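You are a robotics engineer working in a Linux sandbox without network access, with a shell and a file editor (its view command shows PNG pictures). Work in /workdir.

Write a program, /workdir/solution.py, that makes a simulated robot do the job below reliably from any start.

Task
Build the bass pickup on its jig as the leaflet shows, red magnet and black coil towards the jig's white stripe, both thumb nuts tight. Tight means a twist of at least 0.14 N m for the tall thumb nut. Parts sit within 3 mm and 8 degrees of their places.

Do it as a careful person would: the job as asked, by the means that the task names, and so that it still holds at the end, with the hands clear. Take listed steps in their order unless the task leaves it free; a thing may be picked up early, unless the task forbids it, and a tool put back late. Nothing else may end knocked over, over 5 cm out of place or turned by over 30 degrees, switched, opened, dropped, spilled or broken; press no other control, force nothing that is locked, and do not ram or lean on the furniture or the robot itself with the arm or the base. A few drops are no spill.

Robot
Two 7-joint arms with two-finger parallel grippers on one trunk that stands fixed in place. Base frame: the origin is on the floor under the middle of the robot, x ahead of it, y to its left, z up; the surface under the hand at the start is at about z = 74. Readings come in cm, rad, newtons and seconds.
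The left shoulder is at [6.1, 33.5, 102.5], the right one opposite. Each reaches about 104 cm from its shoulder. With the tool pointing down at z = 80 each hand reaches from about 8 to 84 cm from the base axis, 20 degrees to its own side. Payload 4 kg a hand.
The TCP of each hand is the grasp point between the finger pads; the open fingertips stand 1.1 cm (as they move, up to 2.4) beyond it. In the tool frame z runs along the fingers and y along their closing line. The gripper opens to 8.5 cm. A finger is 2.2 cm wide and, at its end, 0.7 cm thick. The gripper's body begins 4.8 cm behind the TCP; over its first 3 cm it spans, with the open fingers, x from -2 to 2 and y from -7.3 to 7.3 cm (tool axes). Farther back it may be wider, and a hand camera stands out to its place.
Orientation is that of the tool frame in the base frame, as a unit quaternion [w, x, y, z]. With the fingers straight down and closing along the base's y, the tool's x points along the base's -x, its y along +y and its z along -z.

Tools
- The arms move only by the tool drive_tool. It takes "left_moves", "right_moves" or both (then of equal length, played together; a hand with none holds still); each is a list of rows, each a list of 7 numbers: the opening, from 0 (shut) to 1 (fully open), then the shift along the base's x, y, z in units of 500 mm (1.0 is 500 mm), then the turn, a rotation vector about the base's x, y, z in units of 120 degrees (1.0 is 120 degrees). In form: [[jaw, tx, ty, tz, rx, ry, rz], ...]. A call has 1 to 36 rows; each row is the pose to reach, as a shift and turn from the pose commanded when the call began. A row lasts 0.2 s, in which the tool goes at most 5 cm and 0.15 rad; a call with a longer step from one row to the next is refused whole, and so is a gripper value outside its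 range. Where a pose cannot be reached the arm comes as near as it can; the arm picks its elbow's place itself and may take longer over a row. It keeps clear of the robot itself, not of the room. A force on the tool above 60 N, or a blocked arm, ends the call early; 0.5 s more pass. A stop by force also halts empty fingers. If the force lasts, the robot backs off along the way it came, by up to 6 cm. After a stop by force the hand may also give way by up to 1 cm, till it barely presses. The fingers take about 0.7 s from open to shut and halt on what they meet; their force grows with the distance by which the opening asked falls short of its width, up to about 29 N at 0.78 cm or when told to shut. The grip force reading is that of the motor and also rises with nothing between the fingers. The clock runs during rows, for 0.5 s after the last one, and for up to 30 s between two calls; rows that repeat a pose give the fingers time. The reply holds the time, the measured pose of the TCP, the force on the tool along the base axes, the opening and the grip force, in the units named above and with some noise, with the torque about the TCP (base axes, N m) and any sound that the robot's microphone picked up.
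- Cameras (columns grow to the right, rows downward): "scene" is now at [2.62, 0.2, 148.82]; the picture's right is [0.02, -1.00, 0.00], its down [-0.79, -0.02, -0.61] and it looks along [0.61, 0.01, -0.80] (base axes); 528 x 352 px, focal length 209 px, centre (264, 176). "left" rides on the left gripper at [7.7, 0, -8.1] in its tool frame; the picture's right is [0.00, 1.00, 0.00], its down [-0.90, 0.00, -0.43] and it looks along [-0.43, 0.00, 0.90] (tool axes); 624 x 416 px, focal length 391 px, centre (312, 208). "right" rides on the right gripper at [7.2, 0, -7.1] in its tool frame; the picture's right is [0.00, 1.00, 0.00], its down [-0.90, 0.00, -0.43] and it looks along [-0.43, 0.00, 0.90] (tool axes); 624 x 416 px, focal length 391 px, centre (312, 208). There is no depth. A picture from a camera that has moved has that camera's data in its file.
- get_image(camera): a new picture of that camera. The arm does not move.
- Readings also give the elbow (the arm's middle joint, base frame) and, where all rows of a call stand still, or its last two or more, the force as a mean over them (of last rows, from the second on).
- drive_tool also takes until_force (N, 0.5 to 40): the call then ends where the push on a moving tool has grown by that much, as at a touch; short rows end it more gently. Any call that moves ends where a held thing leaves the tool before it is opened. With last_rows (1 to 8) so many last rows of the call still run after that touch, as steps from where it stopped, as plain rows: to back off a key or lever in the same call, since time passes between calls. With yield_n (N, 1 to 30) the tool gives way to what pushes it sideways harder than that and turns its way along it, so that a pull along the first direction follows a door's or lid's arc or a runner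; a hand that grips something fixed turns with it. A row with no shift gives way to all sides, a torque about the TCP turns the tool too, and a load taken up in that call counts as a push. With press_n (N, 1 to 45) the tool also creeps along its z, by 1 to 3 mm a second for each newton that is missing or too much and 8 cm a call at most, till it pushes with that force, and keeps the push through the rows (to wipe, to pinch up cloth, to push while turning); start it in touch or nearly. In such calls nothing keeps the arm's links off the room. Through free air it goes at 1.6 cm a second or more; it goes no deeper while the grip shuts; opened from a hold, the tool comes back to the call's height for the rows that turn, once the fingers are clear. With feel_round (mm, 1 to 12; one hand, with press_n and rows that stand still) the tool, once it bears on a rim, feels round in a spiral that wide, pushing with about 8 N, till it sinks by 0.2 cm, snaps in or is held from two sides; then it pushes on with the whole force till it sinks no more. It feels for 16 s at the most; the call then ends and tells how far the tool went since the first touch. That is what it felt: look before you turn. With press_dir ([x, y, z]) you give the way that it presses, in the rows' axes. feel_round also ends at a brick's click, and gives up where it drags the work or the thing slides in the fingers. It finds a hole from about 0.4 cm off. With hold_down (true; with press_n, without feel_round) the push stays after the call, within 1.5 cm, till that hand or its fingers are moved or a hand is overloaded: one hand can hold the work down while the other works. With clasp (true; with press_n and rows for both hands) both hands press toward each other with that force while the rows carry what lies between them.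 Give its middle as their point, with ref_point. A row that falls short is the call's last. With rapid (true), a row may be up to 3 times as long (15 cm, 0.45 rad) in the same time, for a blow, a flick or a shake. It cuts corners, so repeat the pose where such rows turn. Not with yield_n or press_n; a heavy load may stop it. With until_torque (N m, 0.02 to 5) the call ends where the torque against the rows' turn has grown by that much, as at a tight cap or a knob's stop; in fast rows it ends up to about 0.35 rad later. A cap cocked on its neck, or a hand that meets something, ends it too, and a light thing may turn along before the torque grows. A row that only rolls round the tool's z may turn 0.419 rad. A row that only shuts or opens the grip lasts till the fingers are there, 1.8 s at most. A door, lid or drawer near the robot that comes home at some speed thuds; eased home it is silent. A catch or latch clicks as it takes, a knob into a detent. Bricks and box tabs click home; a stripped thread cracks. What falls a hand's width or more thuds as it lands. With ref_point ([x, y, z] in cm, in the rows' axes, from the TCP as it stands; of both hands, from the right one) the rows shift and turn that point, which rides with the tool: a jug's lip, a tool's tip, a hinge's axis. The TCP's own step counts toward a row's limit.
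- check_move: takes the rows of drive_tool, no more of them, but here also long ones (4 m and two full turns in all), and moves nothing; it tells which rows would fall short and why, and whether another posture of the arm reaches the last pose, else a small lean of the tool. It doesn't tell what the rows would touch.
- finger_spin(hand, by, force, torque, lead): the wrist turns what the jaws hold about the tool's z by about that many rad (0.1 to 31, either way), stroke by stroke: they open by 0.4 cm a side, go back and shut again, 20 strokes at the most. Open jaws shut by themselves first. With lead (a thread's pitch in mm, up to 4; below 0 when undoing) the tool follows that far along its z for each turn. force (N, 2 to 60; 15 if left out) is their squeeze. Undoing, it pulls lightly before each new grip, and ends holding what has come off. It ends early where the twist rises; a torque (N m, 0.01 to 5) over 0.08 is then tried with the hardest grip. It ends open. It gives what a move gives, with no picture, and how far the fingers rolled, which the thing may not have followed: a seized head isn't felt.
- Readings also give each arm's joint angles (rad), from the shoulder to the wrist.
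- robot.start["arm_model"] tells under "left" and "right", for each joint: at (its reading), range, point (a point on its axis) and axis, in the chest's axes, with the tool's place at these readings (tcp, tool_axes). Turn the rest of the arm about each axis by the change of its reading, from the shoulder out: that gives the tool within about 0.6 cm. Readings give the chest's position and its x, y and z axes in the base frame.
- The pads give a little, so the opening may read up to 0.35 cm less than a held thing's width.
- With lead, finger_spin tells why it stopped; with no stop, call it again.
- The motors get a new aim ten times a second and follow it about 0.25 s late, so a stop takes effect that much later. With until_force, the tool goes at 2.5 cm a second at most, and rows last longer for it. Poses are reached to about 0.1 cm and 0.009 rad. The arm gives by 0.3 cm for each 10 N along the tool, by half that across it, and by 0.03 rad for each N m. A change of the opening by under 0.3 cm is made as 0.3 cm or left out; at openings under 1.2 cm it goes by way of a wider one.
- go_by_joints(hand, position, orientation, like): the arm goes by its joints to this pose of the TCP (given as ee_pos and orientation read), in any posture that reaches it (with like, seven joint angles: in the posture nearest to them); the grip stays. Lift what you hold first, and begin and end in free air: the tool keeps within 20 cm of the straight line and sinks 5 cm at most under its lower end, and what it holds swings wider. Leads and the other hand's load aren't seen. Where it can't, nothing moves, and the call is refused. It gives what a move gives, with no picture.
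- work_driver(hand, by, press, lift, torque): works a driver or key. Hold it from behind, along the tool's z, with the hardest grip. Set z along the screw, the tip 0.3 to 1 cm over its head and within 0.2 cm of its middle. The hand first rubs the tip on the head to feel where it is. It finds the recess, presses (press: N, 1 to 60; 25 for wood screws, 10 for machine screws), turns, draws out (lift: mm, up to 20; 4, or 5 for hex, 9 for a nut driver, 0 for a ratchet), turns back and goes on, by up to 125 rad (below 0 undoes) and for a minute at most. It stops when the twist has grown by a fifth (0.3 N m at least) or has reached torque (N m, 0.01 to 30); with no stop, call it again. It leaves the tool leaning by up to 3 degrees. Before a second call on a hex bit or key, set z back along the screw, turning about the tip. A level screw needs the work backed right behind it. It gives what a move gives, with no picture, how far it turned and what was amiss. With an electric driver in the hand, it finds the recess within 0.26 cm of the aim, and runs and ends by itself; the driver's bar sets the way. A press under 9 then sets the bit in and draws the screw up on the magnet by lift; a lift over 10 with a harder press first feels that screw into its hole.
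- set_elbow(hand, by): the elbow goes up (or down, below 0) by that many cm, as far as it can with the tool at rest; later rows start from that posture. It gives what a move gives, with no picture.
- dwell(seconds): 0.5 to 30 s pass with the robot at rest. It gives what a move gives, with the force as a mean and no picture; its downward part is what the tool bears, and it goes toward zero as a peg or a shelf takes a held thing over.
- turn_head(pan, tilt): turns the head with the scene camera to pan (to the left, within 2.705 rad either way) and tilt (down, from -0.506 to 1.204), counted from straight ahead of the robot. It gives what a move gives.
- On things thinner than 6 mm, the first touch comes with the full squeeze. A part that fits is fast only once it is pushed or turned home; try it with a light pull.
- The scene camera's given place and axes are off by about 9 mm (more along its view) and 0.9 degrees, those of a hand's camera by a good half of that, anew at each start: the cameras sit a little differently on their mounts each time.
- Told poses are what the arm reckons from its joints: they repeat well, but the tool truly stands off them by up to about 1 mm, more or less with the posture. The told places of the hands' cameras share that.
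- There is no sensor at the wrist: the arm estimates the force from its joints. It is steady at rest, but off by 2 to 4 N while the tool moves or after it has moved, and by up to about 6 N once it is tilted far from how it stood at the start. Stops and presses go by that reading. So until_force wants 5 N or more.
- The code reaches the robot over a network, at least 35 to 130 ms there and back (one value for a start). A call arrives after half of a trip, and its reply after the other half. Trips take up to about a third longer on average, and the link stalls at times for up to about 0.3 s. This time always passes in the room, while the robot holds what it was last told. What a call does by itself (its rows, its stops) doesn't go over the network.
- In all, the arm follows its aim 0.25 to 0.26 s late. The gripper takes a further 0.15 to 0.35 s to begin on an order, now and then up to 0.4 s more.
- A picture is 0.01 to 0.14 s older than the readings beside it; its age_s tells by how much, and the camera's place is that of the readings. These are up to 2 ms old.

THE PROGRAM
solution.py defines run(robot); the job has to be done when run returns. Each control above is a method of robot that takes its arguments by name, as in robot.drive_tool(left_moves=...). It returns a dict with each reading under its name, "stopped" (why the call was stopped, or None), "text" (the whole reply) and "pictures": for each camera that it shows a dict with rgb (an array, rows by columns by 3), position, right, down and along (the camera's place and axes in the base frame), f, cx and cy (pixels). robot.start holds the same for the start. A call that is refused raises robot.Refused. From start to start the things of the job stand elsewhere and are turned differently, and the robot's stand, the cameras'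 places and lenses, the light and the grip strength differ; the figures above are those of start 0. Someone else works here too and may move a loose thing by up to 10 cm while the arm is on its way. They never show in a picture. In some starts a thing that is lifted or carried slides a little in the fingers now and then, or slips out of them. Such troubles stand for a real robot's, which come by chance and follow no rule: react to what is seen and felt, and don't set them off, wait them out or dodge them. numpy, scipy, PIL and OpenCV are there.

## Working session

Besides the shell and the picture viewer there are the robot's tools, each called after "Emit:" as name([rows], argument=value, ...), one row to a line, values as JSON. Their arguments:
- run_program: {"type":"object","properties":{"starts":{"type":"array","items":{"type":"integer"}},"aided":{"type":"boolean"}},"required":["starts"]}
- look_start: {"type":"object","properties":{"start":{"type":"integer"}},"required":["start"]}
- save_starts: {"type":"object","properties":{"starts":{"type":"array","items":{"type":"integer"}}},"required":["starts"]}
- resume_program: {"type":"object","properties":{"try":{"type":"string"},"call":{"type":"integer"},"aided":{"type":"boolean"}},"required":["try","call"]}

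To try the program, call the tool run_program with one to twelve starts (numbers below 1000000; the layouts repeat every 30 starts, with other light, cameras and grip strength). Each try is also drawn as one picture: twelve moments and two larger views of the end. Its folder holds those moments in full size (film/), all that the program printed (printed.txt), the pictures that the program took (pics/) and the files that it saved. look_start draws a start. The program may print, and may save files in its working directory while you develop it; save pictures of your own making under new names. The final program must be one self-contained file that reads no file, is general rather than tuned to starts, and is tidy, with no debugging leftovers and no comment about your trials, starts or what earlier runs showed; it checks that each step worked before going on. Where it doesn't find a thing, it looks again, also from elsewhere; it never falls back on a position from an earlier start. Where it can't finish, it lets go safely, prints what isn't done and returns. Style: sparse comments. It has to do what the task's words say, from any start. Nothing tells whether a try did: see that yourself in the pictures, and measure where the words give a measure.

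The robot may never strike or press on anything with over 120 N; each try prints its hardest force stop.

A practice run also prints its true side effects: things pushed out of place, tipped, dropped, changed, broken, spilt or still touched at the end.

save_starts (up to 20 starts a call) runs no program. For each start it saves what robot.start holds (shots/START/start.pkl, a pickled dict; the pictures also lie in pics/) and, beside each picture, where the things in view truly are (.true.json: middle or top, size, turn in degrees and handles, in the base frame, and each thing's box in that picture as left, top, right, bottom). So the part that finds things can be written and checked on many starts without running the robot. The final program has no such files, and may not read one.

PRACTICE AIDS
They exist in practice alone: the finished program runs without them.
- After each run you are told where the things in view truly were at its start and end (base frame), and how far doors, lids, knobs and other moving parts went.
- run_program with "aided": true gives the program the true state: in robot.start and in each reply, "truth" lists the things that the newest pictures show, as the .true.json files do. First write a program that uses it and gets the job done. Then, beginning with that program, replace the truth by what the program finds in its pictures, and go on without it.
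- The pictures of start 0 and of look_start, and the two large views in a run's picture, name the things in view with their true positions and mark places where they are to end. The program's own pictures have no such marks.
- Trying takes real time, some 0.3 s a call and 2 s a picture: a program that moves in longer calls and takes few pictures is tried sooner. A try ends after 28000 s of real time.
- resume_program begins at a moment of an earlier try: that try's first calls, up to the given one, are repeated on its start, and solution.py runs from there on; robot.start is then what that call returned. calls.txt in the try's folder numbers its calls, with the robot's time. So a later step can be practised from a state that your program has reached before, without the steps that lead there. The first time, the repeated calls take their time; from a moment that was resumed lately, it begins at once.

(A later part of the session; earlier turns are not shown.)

Emit:
run_program(starts=[61,69,77,80,67,65,62,84], aided=true)

```text
start 61: the program ran to its end; ended at 1412 s after 553 calls; force stops 0; side effects: none; picture: runs/026_start61/film.png
truly, at the start (base frame, cm): brass base plate middle [67.1, 9.8, 76.4], turned 114.0 degrees; red bar magnet middle [63.6, 22.2, 74.5], turned -25.0 degrees; black coil middle [70.1, -38.0, 75.5], turned 84.0 degrees; pole piece middle [48.8, -22.0, 75.2], turned 113.0 degrees; pole piece middle [45.1, -17.5, 75.2], turned -12.0 degrees; pole piece middle [55.8, -51.0, 75.2], turned -52.0 degrees; pole piece middle [75.4, -43.5, 75.2], turned -112.0 degrees; blue bar magnet middle [68.8, -2.7, 74.5], turned -2.0 degrees; cream coil middle [69.1, -18.1, 74.7], turned 90.0 degrees; pole piece middle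 [65.1, -13.4, 75.2], turned 121.0 degrees; pole piece middle [62.5, -31.3, 76.0], turned -87.0 degrees; pole piece middle [73.5, -21.2, 75.2], turned 165.0 degrees; pickup cover middle [42.6, 13.4, 76.2], turned -140.0 degrees; tall thumb nut middle [39.2, -14.0, 74.8], turned -59.0 degrees; tall thumb nut middle [47.2, -5.9, 74.8], turned 73.0 degrees; cover board middle [56.6, 11.4, 74.7], turned -99.0 degrees
truly, at the end (base frame, cm): brass base plate middle [56.6, -11.0, 76.8], turned 90.0 degrees; pole piece middle [57.8, -12.0, 77.6], turned -180.0 degrees; pole piece middle [57.8, -10.1, 77.6], turned 55.0 degrees; pole piece middle [55.5, -12.0, 77.6], turned -11.0 degrees; pole piece middle [55.5, -8.2, 77.6], turned 147.0 degrees; pole piece middle [57.8, -8.2, 77.6], turned -170.0 degrees; pole piece middle [55.5, -10.1, 77.6], turned -12.0 degrees; pickup cover middle [56.6, -11.1, 77.0], turned -90.0 degrees; tall thumb nut middle [56.6, -4.6, 77.9], turned -112.0 degrees; tall thumb nut middle [56.6, -17.4, 77.9], turned 179.0 degrees; red cage nut middle [55.4, 51.2, 91.0], turned -90.0 degrees; new valve middle [55.4, 44.7, 83.6], turned -90.0 degrees; valve cage middle [55.4, 51.2, 84.7], turned -90.0 degrees; valve amplifier tone knob middle [50.3, 51.5, 77.2], turned to 0.0 degrees (shut 0.0, open 300.0); burnt valve middle [56.6, 30.5, 79.1], turned -90.0 degrees; valve amplifier volume knob middle [50.3, 57.2, 77.2], turned to 0.0 degrees (shut 0.0, open 300.0)
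truly, parts that move: valve amplifier tone knob turns from 0 (shut) to 300 (open) degrees: 0 at the start, 0 to 0 on the way, 0 at the end; valve amplifier volume knob turns from 0 (shut) to 300 (open) degrees: 0 at the start, 0 to 0 on the way, 0 at the end
c118 the red magnet slipped out of the fingers; looking again
c360 the cover slipped out of the fingers; looking again
c420 the thumb nut slipped out of the fingers; looking again
c487 the thumb nut slipped out of the fingers; looking again
c553 The pickup is built.
c553 real time 2006 s, cpu 139 s

start 69: the program ran to its end; ended at 1209 s after 603 calls; force stops 0; side effects: none; picture: runs/026_start69/film.png
truly, at the start (base frame, cm): brass base plate middle [71.4, 12.0, 76.7], turned -145.0 degrees; red bar magnet middle [49.5, -4.7, 74.5], turned -9.0 degrees; black coil middle [46.6, -14.0, 74.7], turned 16.0 degrees; pole piece middle [68.8, -34.4, 76.0], turned -82.0 degrees; pole piece middle [53.7, 1.0, 75.2], turned -169.0 degrees; pole piece middle [62.2, -17.8, 74.8], turned 28.0 degrees; pole piece middle [71.5, -35.8, 76.0], turned 87.0 degrees; blue bar magnet middle [45.4, 20.2, 74.5], turned 69.0 degrees; cream coil middle [73.6, -12.4, 74.7], turned 30.0 degrees; pole piece middle [42.0, -27.9, 75.2], turned 41.0 degrees; pole piece middle [65.3, -24.7, 76.0], turned 146.0 degrees; pole piece middle [74.0, -42.4, 75.2], turned -177.0 degrees; pole piece middle [58.4, -39.1, 75.2], turned 179.0 degrees; pickup cover middle [47.8, 10.7, 76.2], turned -168.0 degrees; tall thumb nut middle [69.2, -23.9, 75.6], turned -71.0 degrees; tall thumb nut middle [48.4, -44.7, 74.8], turned -45.0 degrees
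truly, at the end (base frame, cm): brass base plate middle [61.6, -6.0, 76.8], turned -90.0 degrees; red bar magnet middle [60.4, -5.9, 75.9], turned 90.0 degrees; pole piece middle [62.7, -3.1, 77.6], turned -117.0 degrees; pole piece middle [60.4, -8.9, 77.6], turned 117.0 degrees; pickup cover middle [61.7, -6.0, 77.0], turned -90.0 degrees; new valve middle [60.4, 49.7, 83.6], turned -90.0 degrees; red cage nut middle [60.4, 56.2, 91.0], turned -90.0 degrees; burnt valve middle [61.6, 35.5, 79.1], turned -90.0 degrees; valve cage middle [60.4, 56.2, 84.7], turned -90.0 degrees; valve amplifier tone knob middle [55.3, 56.5, 77.2], turned to 0.0 degrees (shut 0.0, open 300.0); valve holding block middle [61.6, 35.5, 75.0], turned -90.0 degrees; valve amplifier volume knob middle [55.3, 62.2, 77.2], turned to 0.0 degrees (shut 0.0, open 300.0); pole piece board middle [63.6, -27.5, 74.8], turned -90.0 degrees
truly, parts that move: valve amplifier tone knob turns from 0 (shut) to 300 (open) degrees: 0 at the start, 0 to 0 on the way, 0 at the end; valve amplifier volume knob turns from 0 (shut) to 300 (open) degrees: 0 at the start, 0 to 0 on the way, 0 at the end
c402 the right arm finds no way to [ 46. -43.  80.]; looking again
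c415 the right arm finds no way to [ 46. -43.  80.]; looking again
c428 the right arm finds no way to [ 46. -43.  80.]; looking again
c441 the right arm finds no way to [ 46. -43.  80.]; looking again
c454 the right arm finds no way to [ 46. -43.  80.]; looking again
c468 the right arm finds no way to [ 46. -43.  80.]; looking again
c481 the right arm finds no way to [ 46. -43.  80.]; looking again
c494 the right arm finds no way to [ 46. -43.  80.]; looking again
c507 the right arm finds no way to [ 46. -43.  80.]; looking again
c520 the right arm finds no way to [ 46. -43.  80.]; looking again
c529 the right arm finds no way to [ 51. -39.  85.]; looking again
c543 the right arm finds no way to [ 46. -43.  80.]; looking again
c555 the right arm finds no way to [ 46. -43.  80.]; looking again
c569 the right arm finds no way to [ 46. -43.  80.]; looking again
c582 the right arm finds no way to [ 46. -43.  80.]; looking again
c595 the right arm finds no way to [ 46. -43.  80.]; looking again
c602 Stopped: the thumb nut could not be put in its place
c603 Not done: thumb nut not in place, thumb nut not tight, thumb nut not tight
c603 real time 1466 s, cpu 150 s

start 77: the program ran to its end; ended at 2735 s after 1123 calls; force stops 0; side effects: none; picture: runs/026_start77/film.png
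truly, at the start (base frame, cm): brass base plate middle [60.5, 16.3, 76.8], turned 16.0 degrees; red bar magnet middle [75.0, -0.8, 74.5], turned -125.0 degrees; black coil middle [40.6, -34.6, 74.7], turned 36.0 degrees; pole piece middle [70.3, 1.0, 75.2], turned -4.0 degrees; pole piece middle [66.1, 5.8, 75.2], turned 32.0 degrees; pole piece middle [47.7, -15.6, 75.2], turned 159.0 degrees; pole piece middle [54.6, 2.1, 75.2], turned 131.0 degrees; blue bar magnet middle [50.5, -7.7, 74.5], turned -117.0 degrees; cream coil middle [72.1, -12.5, 74.7], turned 61.0 degrees; pole piece middle [66.5, -17.7, 75.2], turned 65.0 degrees; pole piece middle [51.9, -13.6, 75.2], turned -7.0 degrees; pole piece middle [59.2, -42.6, 75.2], turned -99.0 degrees; pole piece middle [54.6, -2.0, 75.2], turned -28.0 degrees; pickup cover middle [74.4, 24.9, 76.3], turned 86.0 degrees; tall thumb nut middle [70.0, -35.8, 75.6], turned 141.0 degrees; tall thumb nut middle [41.9, -8.4, 74.8], turned 114.0 degrees
truly, at the end (base frame, cm): brass base plate middle [61.7, -5.9, 76.8], turned 90.0 degrees; black coil middle [60.5, -5.9, 77.1], turned 90.0 degrees; cream coil middle [62.8, -5.9, 77.1], turned 90.0 degrees; pickup cover middle [53.1, -6.9, 76.3], turned -165.0 degrees; tall thumb nut middle [41.9, -8.4, 74.8], turned 114.0 degrees; new valve middle [60.4, 49.7, 83.6], turned -90.0 degrees; burnt valve middle [61.6, 35.5, 79.1], turned -90.0 degrees; valve cage middle [60.4, 56.2, 84.7], turned -90.0 degrees; valve holding block middle [61.6, 35.5, 75.0], turned -90.0 degrees; pole piece board middle [64.8, -28.6, 74.8], turned -90.0 degrees
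truly, parts that move: valve amplifier tone knob turns from 0 (shut) to 300 (open) degrees: 0 at the start, 0 to 0 on the way, 0 at the end; valve amplifier volume knob turns from 0 (shut) to 300 (open) degrees: 0 at the start, 0 to 0 on the way, 0 at the end
c307 the cover is not where it was seen; looking again
c320 the cover is not where it was seen; looking again
c403 the cover does not go into its place; looking again
c456 the cover does not go into its place; looking again
c517 the cover does not go into its place; looking again
c588 the cover does not go into its place; looking again
c657 the cover does not go into its place; looking again
c717 the cover does not go into its place; looking again
c783 the cover does not go into its place; looking again
c854 the cover does not go into its place; looking again
c913 the cover does not go into its place; looking again
c987 the cover does not go into its place; looking again
c1014 the cover slipped out of the fingers; looking again
c1122 Stopped: the cover could not be put in its place
c1123 Not done: cover not in place, thumb nut not in place, thumb nut not in place, thumb nut not tight, thumb nut not tight
c1123 real time 4973 s, cpu 313 s

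start 80: the program ran to its end; ended at 594 s after 235 calls; force stops 0; side effects: none; picture: runs/026_start80/film.png
truly, at the start (base frame, cm): brass base plate middle [58.7, 8.1, 77.0], turned 95.0 degrees; red bar magnet middle [64.1, 33.9, 74.5], turned -120.0 degrees; black coil middle [58.1, -44.4, 74.7], turned -134.0 degrees; pole piece middle [59.9, -31.1, 76.0], turned 130.0 degrees; pole piece middle [43.3, -39.7, 75.2], turned -135.0 degrees; pole piece middle [63.6, -10.7, 75.2], turned 106.0 degrees; pole piece middle [35.2, -4.0, 75.2], turned 46.0 degrees; blue bar magnet middle [41.2, 0.0, 74.5], turned -106.0 degrees; cream coil middle [71.9, -21.2, 75.1], turned -80.0 degrees; pole piece middle [73.6, -33.4, 75.2], turned -175.0 degrees; pole piece middle [65.7, -2.5, 75.2], turned 111.0 degrees; pole piece middle [56.5, -27.6, 76.0], turned -41.0 degrees; pole piece middle [43.1, -36.4, 75.2], turned -35.0 degrees; pickup cover middle [43.2, 18.9, 76.2], turned -63.0 degrees; tall thumb nut middle [40.7, -31.1, 74.8], turned 123.0 degrees; tall thumb nut middle [71.0, -3.0, 74.8], turned -14.0 degrees
truly, at the end (base frame, cm): brass base plate middle [56.6, -6.0, 76.8], turned 90.0 degrees; red bar magnet middle [64.1, 33.9, 74.5], turned -120.0 degrees; black coil middle [58.1, -44.4, 74.7], turned -134.0 degrees; blue bar magnet middle [41.2, 0.0, 74.5], turned -106.0 degrees; cream coil middle [71.9, -21.2, 75.1], turned -80.0 degrees; pickup cover middle [43.2, 18.9, 76.2], turned -63.0 degrees; tall thumb nut middle [40.7, -31.1, 74.8], turned 123.0 degrees; new valve middle [55.4, 49.7, 83.6], turned -90.0 degrees; burnt valve middle [56.6, 35.5, 79.1], turned -90.0 degrees; valve cage middle [55.4, 56.2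, 84.7], turned -90.0 degrees; valve holding block middle [56.6, 35.5, 75.0], turned -90.0 degrees; pole piece board middle [58.8, -26.9, 74.8], turned -93.0 degrees; valve amplifier middle [59.8, 56.0, 82.7], turned -90.0 degrees; cover board middle [57.3, 16.7, 74.7], turned -86.0 degrees
truly, parts that move: valve amplifier tone knob turns from 0 (shut) to 300 (open) degrees: 0 at the start, 0 to 0 on the way, 0 at the end; valve amplifier volume knob turns from 0 (shut) to 300 (open) degrees: 0 at the start, 0 to 0 on the way, 0 at the end
c75 there is no room over the red magnet; looking again
c85 there is no room over the red magnet; looking again
c95 there is no room over the red magnet; looking again
c105 there is no room over the red magnet; looking again
c115 there is no room over the red magnet; looking again
c125 there is no room over the red magnet; looking again
c135 there is no room over the red magnet; looking again
c145 there is no room over the red magnet; looking again
c155 there is no room over the red magnet; looking again
c165 there is no room over the red magnet; looking again
c175 there is no room over the red magnet; looking again
c185 there is no room over the red magnet; looking again
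c195 there is no room over the red magnet; looking again
c205 there is no room over the red magnet; looking again
c215 there is no room over the red magnet; looking again
c225 there is no room over the red magnet; looking again
c233 Stopped: the red magnet could not be put in its place
c235 Not done: red magnet not in place, blue magnet not in place, black coil not in place, cream coil not in place, pole piece not in place, pole piece not in place, pole piece not in place, pole piece not in place, pole piece not in place, pole piece not in place, pole piece not in place, pole piece not in place, cover not in place, thumb nut not in place, thumb nut not in place, thumb nut not tight, thumb nut not tight
c235 real time 765 s, cpu 104 s

start 67: the program ran to its end; ended at 1199 s after 437 calls; force stops 0; side effects: none; picture: runs/026_start67/film.png
truly, at the start (base frame, cm): brass base plate middle [78.1, 17.8, 76.1], turned -89.0 degrees; red bar magnet middle [76.0, -8.3, 74.5], turned 77.0 degrees; black coil middle [48.5, -5.9, 74.7], turned -139.0 degrees; pole piece middle [72.9, 1.9, 75.2], turned -172.0 degrees; pole piece middle [55.1, -0.9, 75.2], turned 123.0 degrees; pole piece middle [66.2, -34.1, 76.0], turned -3.0 degrees; blue bar magnet middle [45.1, 6.8, 74.5], turned 165.0 degrees; cream coil middle [36.4, -29.8, 74.7], turned 86.0 degrees; pole piece middle [47.1, -19.2, 75.2], turned 175.0 degrees; pole piece middle [60.8, -34.0, 76.0], turned 4.0 degrees; pole piece middle [78.4, -29.0, 75.2], turned -122.0 degrees; pole piece middle [58.1, -43.4, 75.2], turned -94.0 degrees; pickup cover middle [52.2, 13.8, 76.4], turned 7.0 degrees; tall thumb nut middle [67.3, -12.4, 74.8], turned -110.0 degrees; tall thumb nut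 middle [72.9, -36.0, 75.3], turned -119.0 degrees; pole piece board middle [63.6, -27.5, 74.8], turned -90.0 degrees
truly, at the end (base frame, cm): brass base plate middle [61.7, -6.0, 76.8], turned -90.0 degrees; black coil middle [60.5, -6.0, 77.1], turned -90.0 degrees; pole piece middle [62.9, -5.1, 77.6], turned -169.0 degrees; pole piece middle [62.8, -3.2, 77.6], turned 147.0 degrees; blue bar magnet middle [62.8, -6.0, 75.9], turned -91.0 degrees; pickup cover middle [61.6, -6.1, 77.0], turned 90.0 degrees; tall thumb nut middle [61.6, -12.4, 77.9], turned -6.0 degrees; new valve middle [60.4, 49.7, 83.6], turned -90.0 degrees; red cage nut middle [60.4, 56.2, 91.0], turned -90.0 degrees; burnt valve middle [61.6, 35.5, 79.1], turned -90.0 degrees; valve cage middle [60.4, 56.2, 84.7], turned -90.0 degrees; valve holding block middle [61.6, 35.5, 75.0], turned -90.0 degrees; valve amplifier volume knob middle [55.3, 62.2, 77.2], turned to 0.0 degrees (shut 0.0, open 300.0); pole piece board middle [63.6, -27.5, 74.8], turned -90.0 degrees
truly, parts that move: valve amplifier volume knob turns from 0 (shut) to 300 (open) degrees: 0 at the start, 0 to 0 on the way, 0 at the end
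c437 The pickup is built.
c437 real time 1782 s, cpu 116 s

start 65: the program ran to its end; ended at 1183 s after 449 calls; force stops 0; side effects: none; picture: runs/026_start65/film.png
truly, at the start (base frame, cm): brass base plate middle [46.3, 23.8, 76.4], turned 141.0 degrees; red bar magnet middle [44.1, 15.1, 75.3], turned -77.0 degrees; black coil middle [71.6, -22.9, 74.7], turned 78.0 degrees; pole piece middle [49.5, -13.4, 75.2], turned -178.0 degrees; pole piece middle [58.6, -30.8, 76.0], turned 154.0 degrees; pole piece middle [44.6, -6.3, 75.2], turned -67.0 degrees; pole piece middle [61.2, -27.0, 76.0], turned -174.0 degrees; blue bar magnet middle [71.0, 17.1, 74.5], turned 61.0 degrees; cream coil middle [66.8, -9.6, 74.7], turned 120.0 degrees; pole piece middle [68.3, -0.3, 75.2], turned -57.0 degrees; pole piece middle [62.6, 4.1, 75.2], turned 79.0 degrees; pole piece middle [62.2, 1.4, 75.2], turned -164.0 degrees; pickup cover middle [42.5, 1.8, 75.6], turned 11.0 degrees; tall thumb nut middle [36.2, -6.5, 74.8], turned 157.0 degrees; tall thumb nut middle [80.2, -34.2, 74.8], turned -2.0 degrees; cover board middle [54.7, 17.0, 74.7], turned -88.0 degrees
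truly, at the end (base frame, cm): brass base plate middle [56.6, -6.0, 76.8], turned 90.0 degrees; pickup cover middle [56.7, -6.1, 77.0], turned 90.0 degrees; tall thumb nut middle [56.6, 0.4, 77.9], turned -69.0 degrees; tall thumb nut middle [56.6, -12.4, 77.9], turned 18.0 degrees; burnt valve middle [56.6, 35.5, 79.1], turned -90.0 degrees; valve cage middle [55.4, 56.2, 84.7], turned -90.0 degrees; valve holding block middle [56.6, 35.5, 75.0], turned -90.0 degrees; pole piece board middle [57.6, -30.1, 74.8], turned -93.0 degrees; cover board middle [54.7, 17.0, 74.7], turned -88.0 degrees; valve amplifier middle [59.8, 56.0, 82.7], turned -90.0 degrees
c449 The pickup is built.
c449 real time 1674 s, cpu 106 s

start 62: the program ran to its end; ended at 1269 s after 444 calls; force stops 0; side effects: none; picture: runs/026_start62/film.png
truly, at the start (base frame, cm): brass base plate middle [69.5, 23.1, 76.8], turned 101.0 degrees; red bar magnet middle [45.9, 7.9, 74.5], turned -42.0 degrees; black coil middle [69.0, -22.8, 75.5], turned 119.0 degrees; pole piece middle [79.1, 3.2, 75.2], turned 52.0 degrees; pole piece middle [70.7, -35.9, 76.0], turned 128.0 degrees; pole piece middle [62.9, -40.9, 75.2], turned 108.0 degrees; pole piece middle [54.1, -6.2, 75.2], turned 51.0 degrees; blue bar magnet middle [58.4, -8.4, 74.5], turned 90.0 degrees; cream coil middle [74.0, -6.6, 74.7], turned 96.0 degrees; pole piece middle [75.9, -14.7, 75.2], turned -23.0 degrees; pole piece middle [75.1, 2.1, 75.2], turned 105.0 degrees; pole piece middle [53.0, -25.7, 75.2], turned 168.0 degrees; pickup cover middle [55.8, 25.4, 76.2], turned -19.0 degrees; tall thumb nut middle [50.0, -32.6, 74.8], turned 121.0 degrees; tall thumb nut middle [78.3, -37.0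, 75.3], turned -54.0 degrees; cover board middle [69.8, 17.0, 74.7], turned -92.0 degrees
truly, at the end (base frame, cm): brass base plate middle [66.5, -6.0, 76.8], turned -90.0 degrees; black coil middle [65.4, -6.0, 77.1], turned -90.0 degrees; pole piece middle [65.3, -8.9, 77.6], turned 122.0 degrees; pole piece middle [65.3, -3.2, 77.6], turned -135.0 degrees; pole piece middle [65.3, -5.1, 77.6], turned -149.0 degrees; pole piece middle [67.7, -7.0, 77.6], turned 118.0 degrees; cream coil middle [67.7, -6.0, 77.1], turned 90.0 degrees; pole piece middle [67.7, -5.1, 77.6], turned 59.0 degrees; pole piece middle [65.3, -7.0, 77.6], turned -60.0 degrees; pole piece middle [67.7, -3.2, 77.6], turned 35.0 degrees; pole piece middle [67.7, -8.9, 77.6], turned -107.0 degrees; pickup cover middle [66.5, -6.1, 77.0], turned -90.0 degrees; tall thumb nut middle [66.6, -12.4, 77.9], turned -18.0 degrees; tall thumb nut middle [66.6, 0.4, 77.9], turned 56.0 degrees; new valve middle [65.4, 49.7, 83.6], turned -90.0 degrees; red cage nut middle [65.4, 56.2, 91.0], turned -90.0 degrees
truly, parts that move: valve amplifier tone knob turns from 0 (shut) to 300 (open) degrees: 0 at the start, 0 to 0 on the way, 0 at the end
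c444 The pickup is built.
c444 real time 1792 s, cpu 117 s

start 84: the program ran to its end; ended at 1320 s after 494 calls; force stops 0; side effects: none; picture: runs/026_start84/film.png
truly, at the start (base frame, cm): brass base plate middle [73.7, 15.7, 77.0], turned 63.0 degrees; red bar magnet middle [80.8, -4.7, 74.5], turned 123.0 degrees; black coil middle [83.0, -28.4, 75.2], turned -93.0 degrees; pole piece middle [70.0, -18.6, 76.0], turned 169.0 degrees; pole piece middle [45.8, -35.5, 75.2], turned 110.0 degrees; pole piece middle [69.6, -36.0, 74.5], turned 6.0 degrees; pole piece middle [73.8, -9.6, 75.2], turned -112.0 degrees; blue bar magnet middle [81.4, 13.7, 75.0], turned -134.0 degrees; cream coil middle [68.3, -26.4, 75.5], turned 112.0 degrees; pole piece middle [59.3, -12.3, 75.2], turned 91.0 degrees; pole piece middle [58.1, -8.8, 75.2], turned 170.0 degrees; pole piece middle [50.3, -27.5, 75.2], turned -115.0 degrees; pole piece middle [79.8, -13.1, 75.2], turned 128.0 degrees; pickup cover middle [54.9, 11.2, 76.3], turned 21.0 degrees; tall thumb nut middle [59.6, -42.3, 74.8], turned 133.0 degrees; tall thumb nut middle [49.2, 1.3, 74.8], turned 157.0 degrees
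truly, at the end (base frame, cm): brass base plate middle [66.6, -6.0, 76.8], turned 90.0 degrees; red bar magnet middle [65.5, -6.0, 75.9], turned 90.0 degrees; pole piece middle [67.7, -8.9, 77.6], turned -108.0 degrees; pole piece middle [67.8, -3.2, 77.6], turned -45.0 degrees; pole piece middle [67.8, -7.0, 77.6], turned 159.0 degrees; pole piece middle [67.8, -5.1, 77.6], turned -122.0 degrees; pickup cover middle [66.7, -6.1, 77.0], turned 90.0 degrees; tall thumb nut middle [66.6, -12.4, 77.9], turned 0.0 degrees; tall thumb nut middle [66.6, 0.4, 77.9], turned 86.0 degrees; new valve middle [65.4, 49.7, 83.6], turned -90.0 degrees; red cage nut middle [65.4, 56.2, 91.0], turned -90.0 degrees; burnt valve middle [66.6, 35.5, 79.1], turned -90.0 degrees; valve amplifier tone knob middle [60.3, 56.5, 77.2], turned to 0.0 degrees (shut 0.0, open 300.0); valve cage middle [65.4, 56.2, 84.7], turned -90.0 degrees; valve holding block middle [66.6, 35.5, 75.0], turned -90.0 degrees; folded blue t-shirt middle [14.5, -73.4, 77.1], turned -179.0 degrees
truly, parts that move: valve amplifier tone knob turns from 0 (shut) to 300 (open) degrees: 0 at the start, 0 to 0 on the way, 0 at the end
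c144 the black coil is not where it was seen; looking again
c494 The pickup is built.
c494 real time 1958 s, cpu 130 s
```

```bash
cd /workdir; ls; ls dev; wc dev/p*.py
```

```text
dev
dev_ctx2
dev_ctx3
dev_ctx4
pics
runs
shots
solution.py
start0
base0.py
build.sh
collect.py
dbg.py
exp1.py
exp2.py
exp3.py
h.py
harness.py
log.txt
m1.py
m2.py
meas.py
mo.py
mont.py
off.py
only_survey.py
p1_geom.py
p2_fit.py
p3_models.py
p4_hand.py
p5_kinds.py
p6_find.py
p7_plan.py
p8_job.py
sim.py
st
sub.py
sv.py
   218   1050   8119 dev/p1_geom.py
   166   1004   8120 dev/p2_fit.py
   143    724   5106 dev/p3_models.py
   237   1397  11766 dev/p4_hand.py
   183   1351  10070 dev/p5_kinds.py
   161   1072   8927 dev/p6_find.py
   493   3074  26869 dev/p7_plan.py
   579   3487  32272 dev/p8_job.py
  2180  13159 111249 total
```

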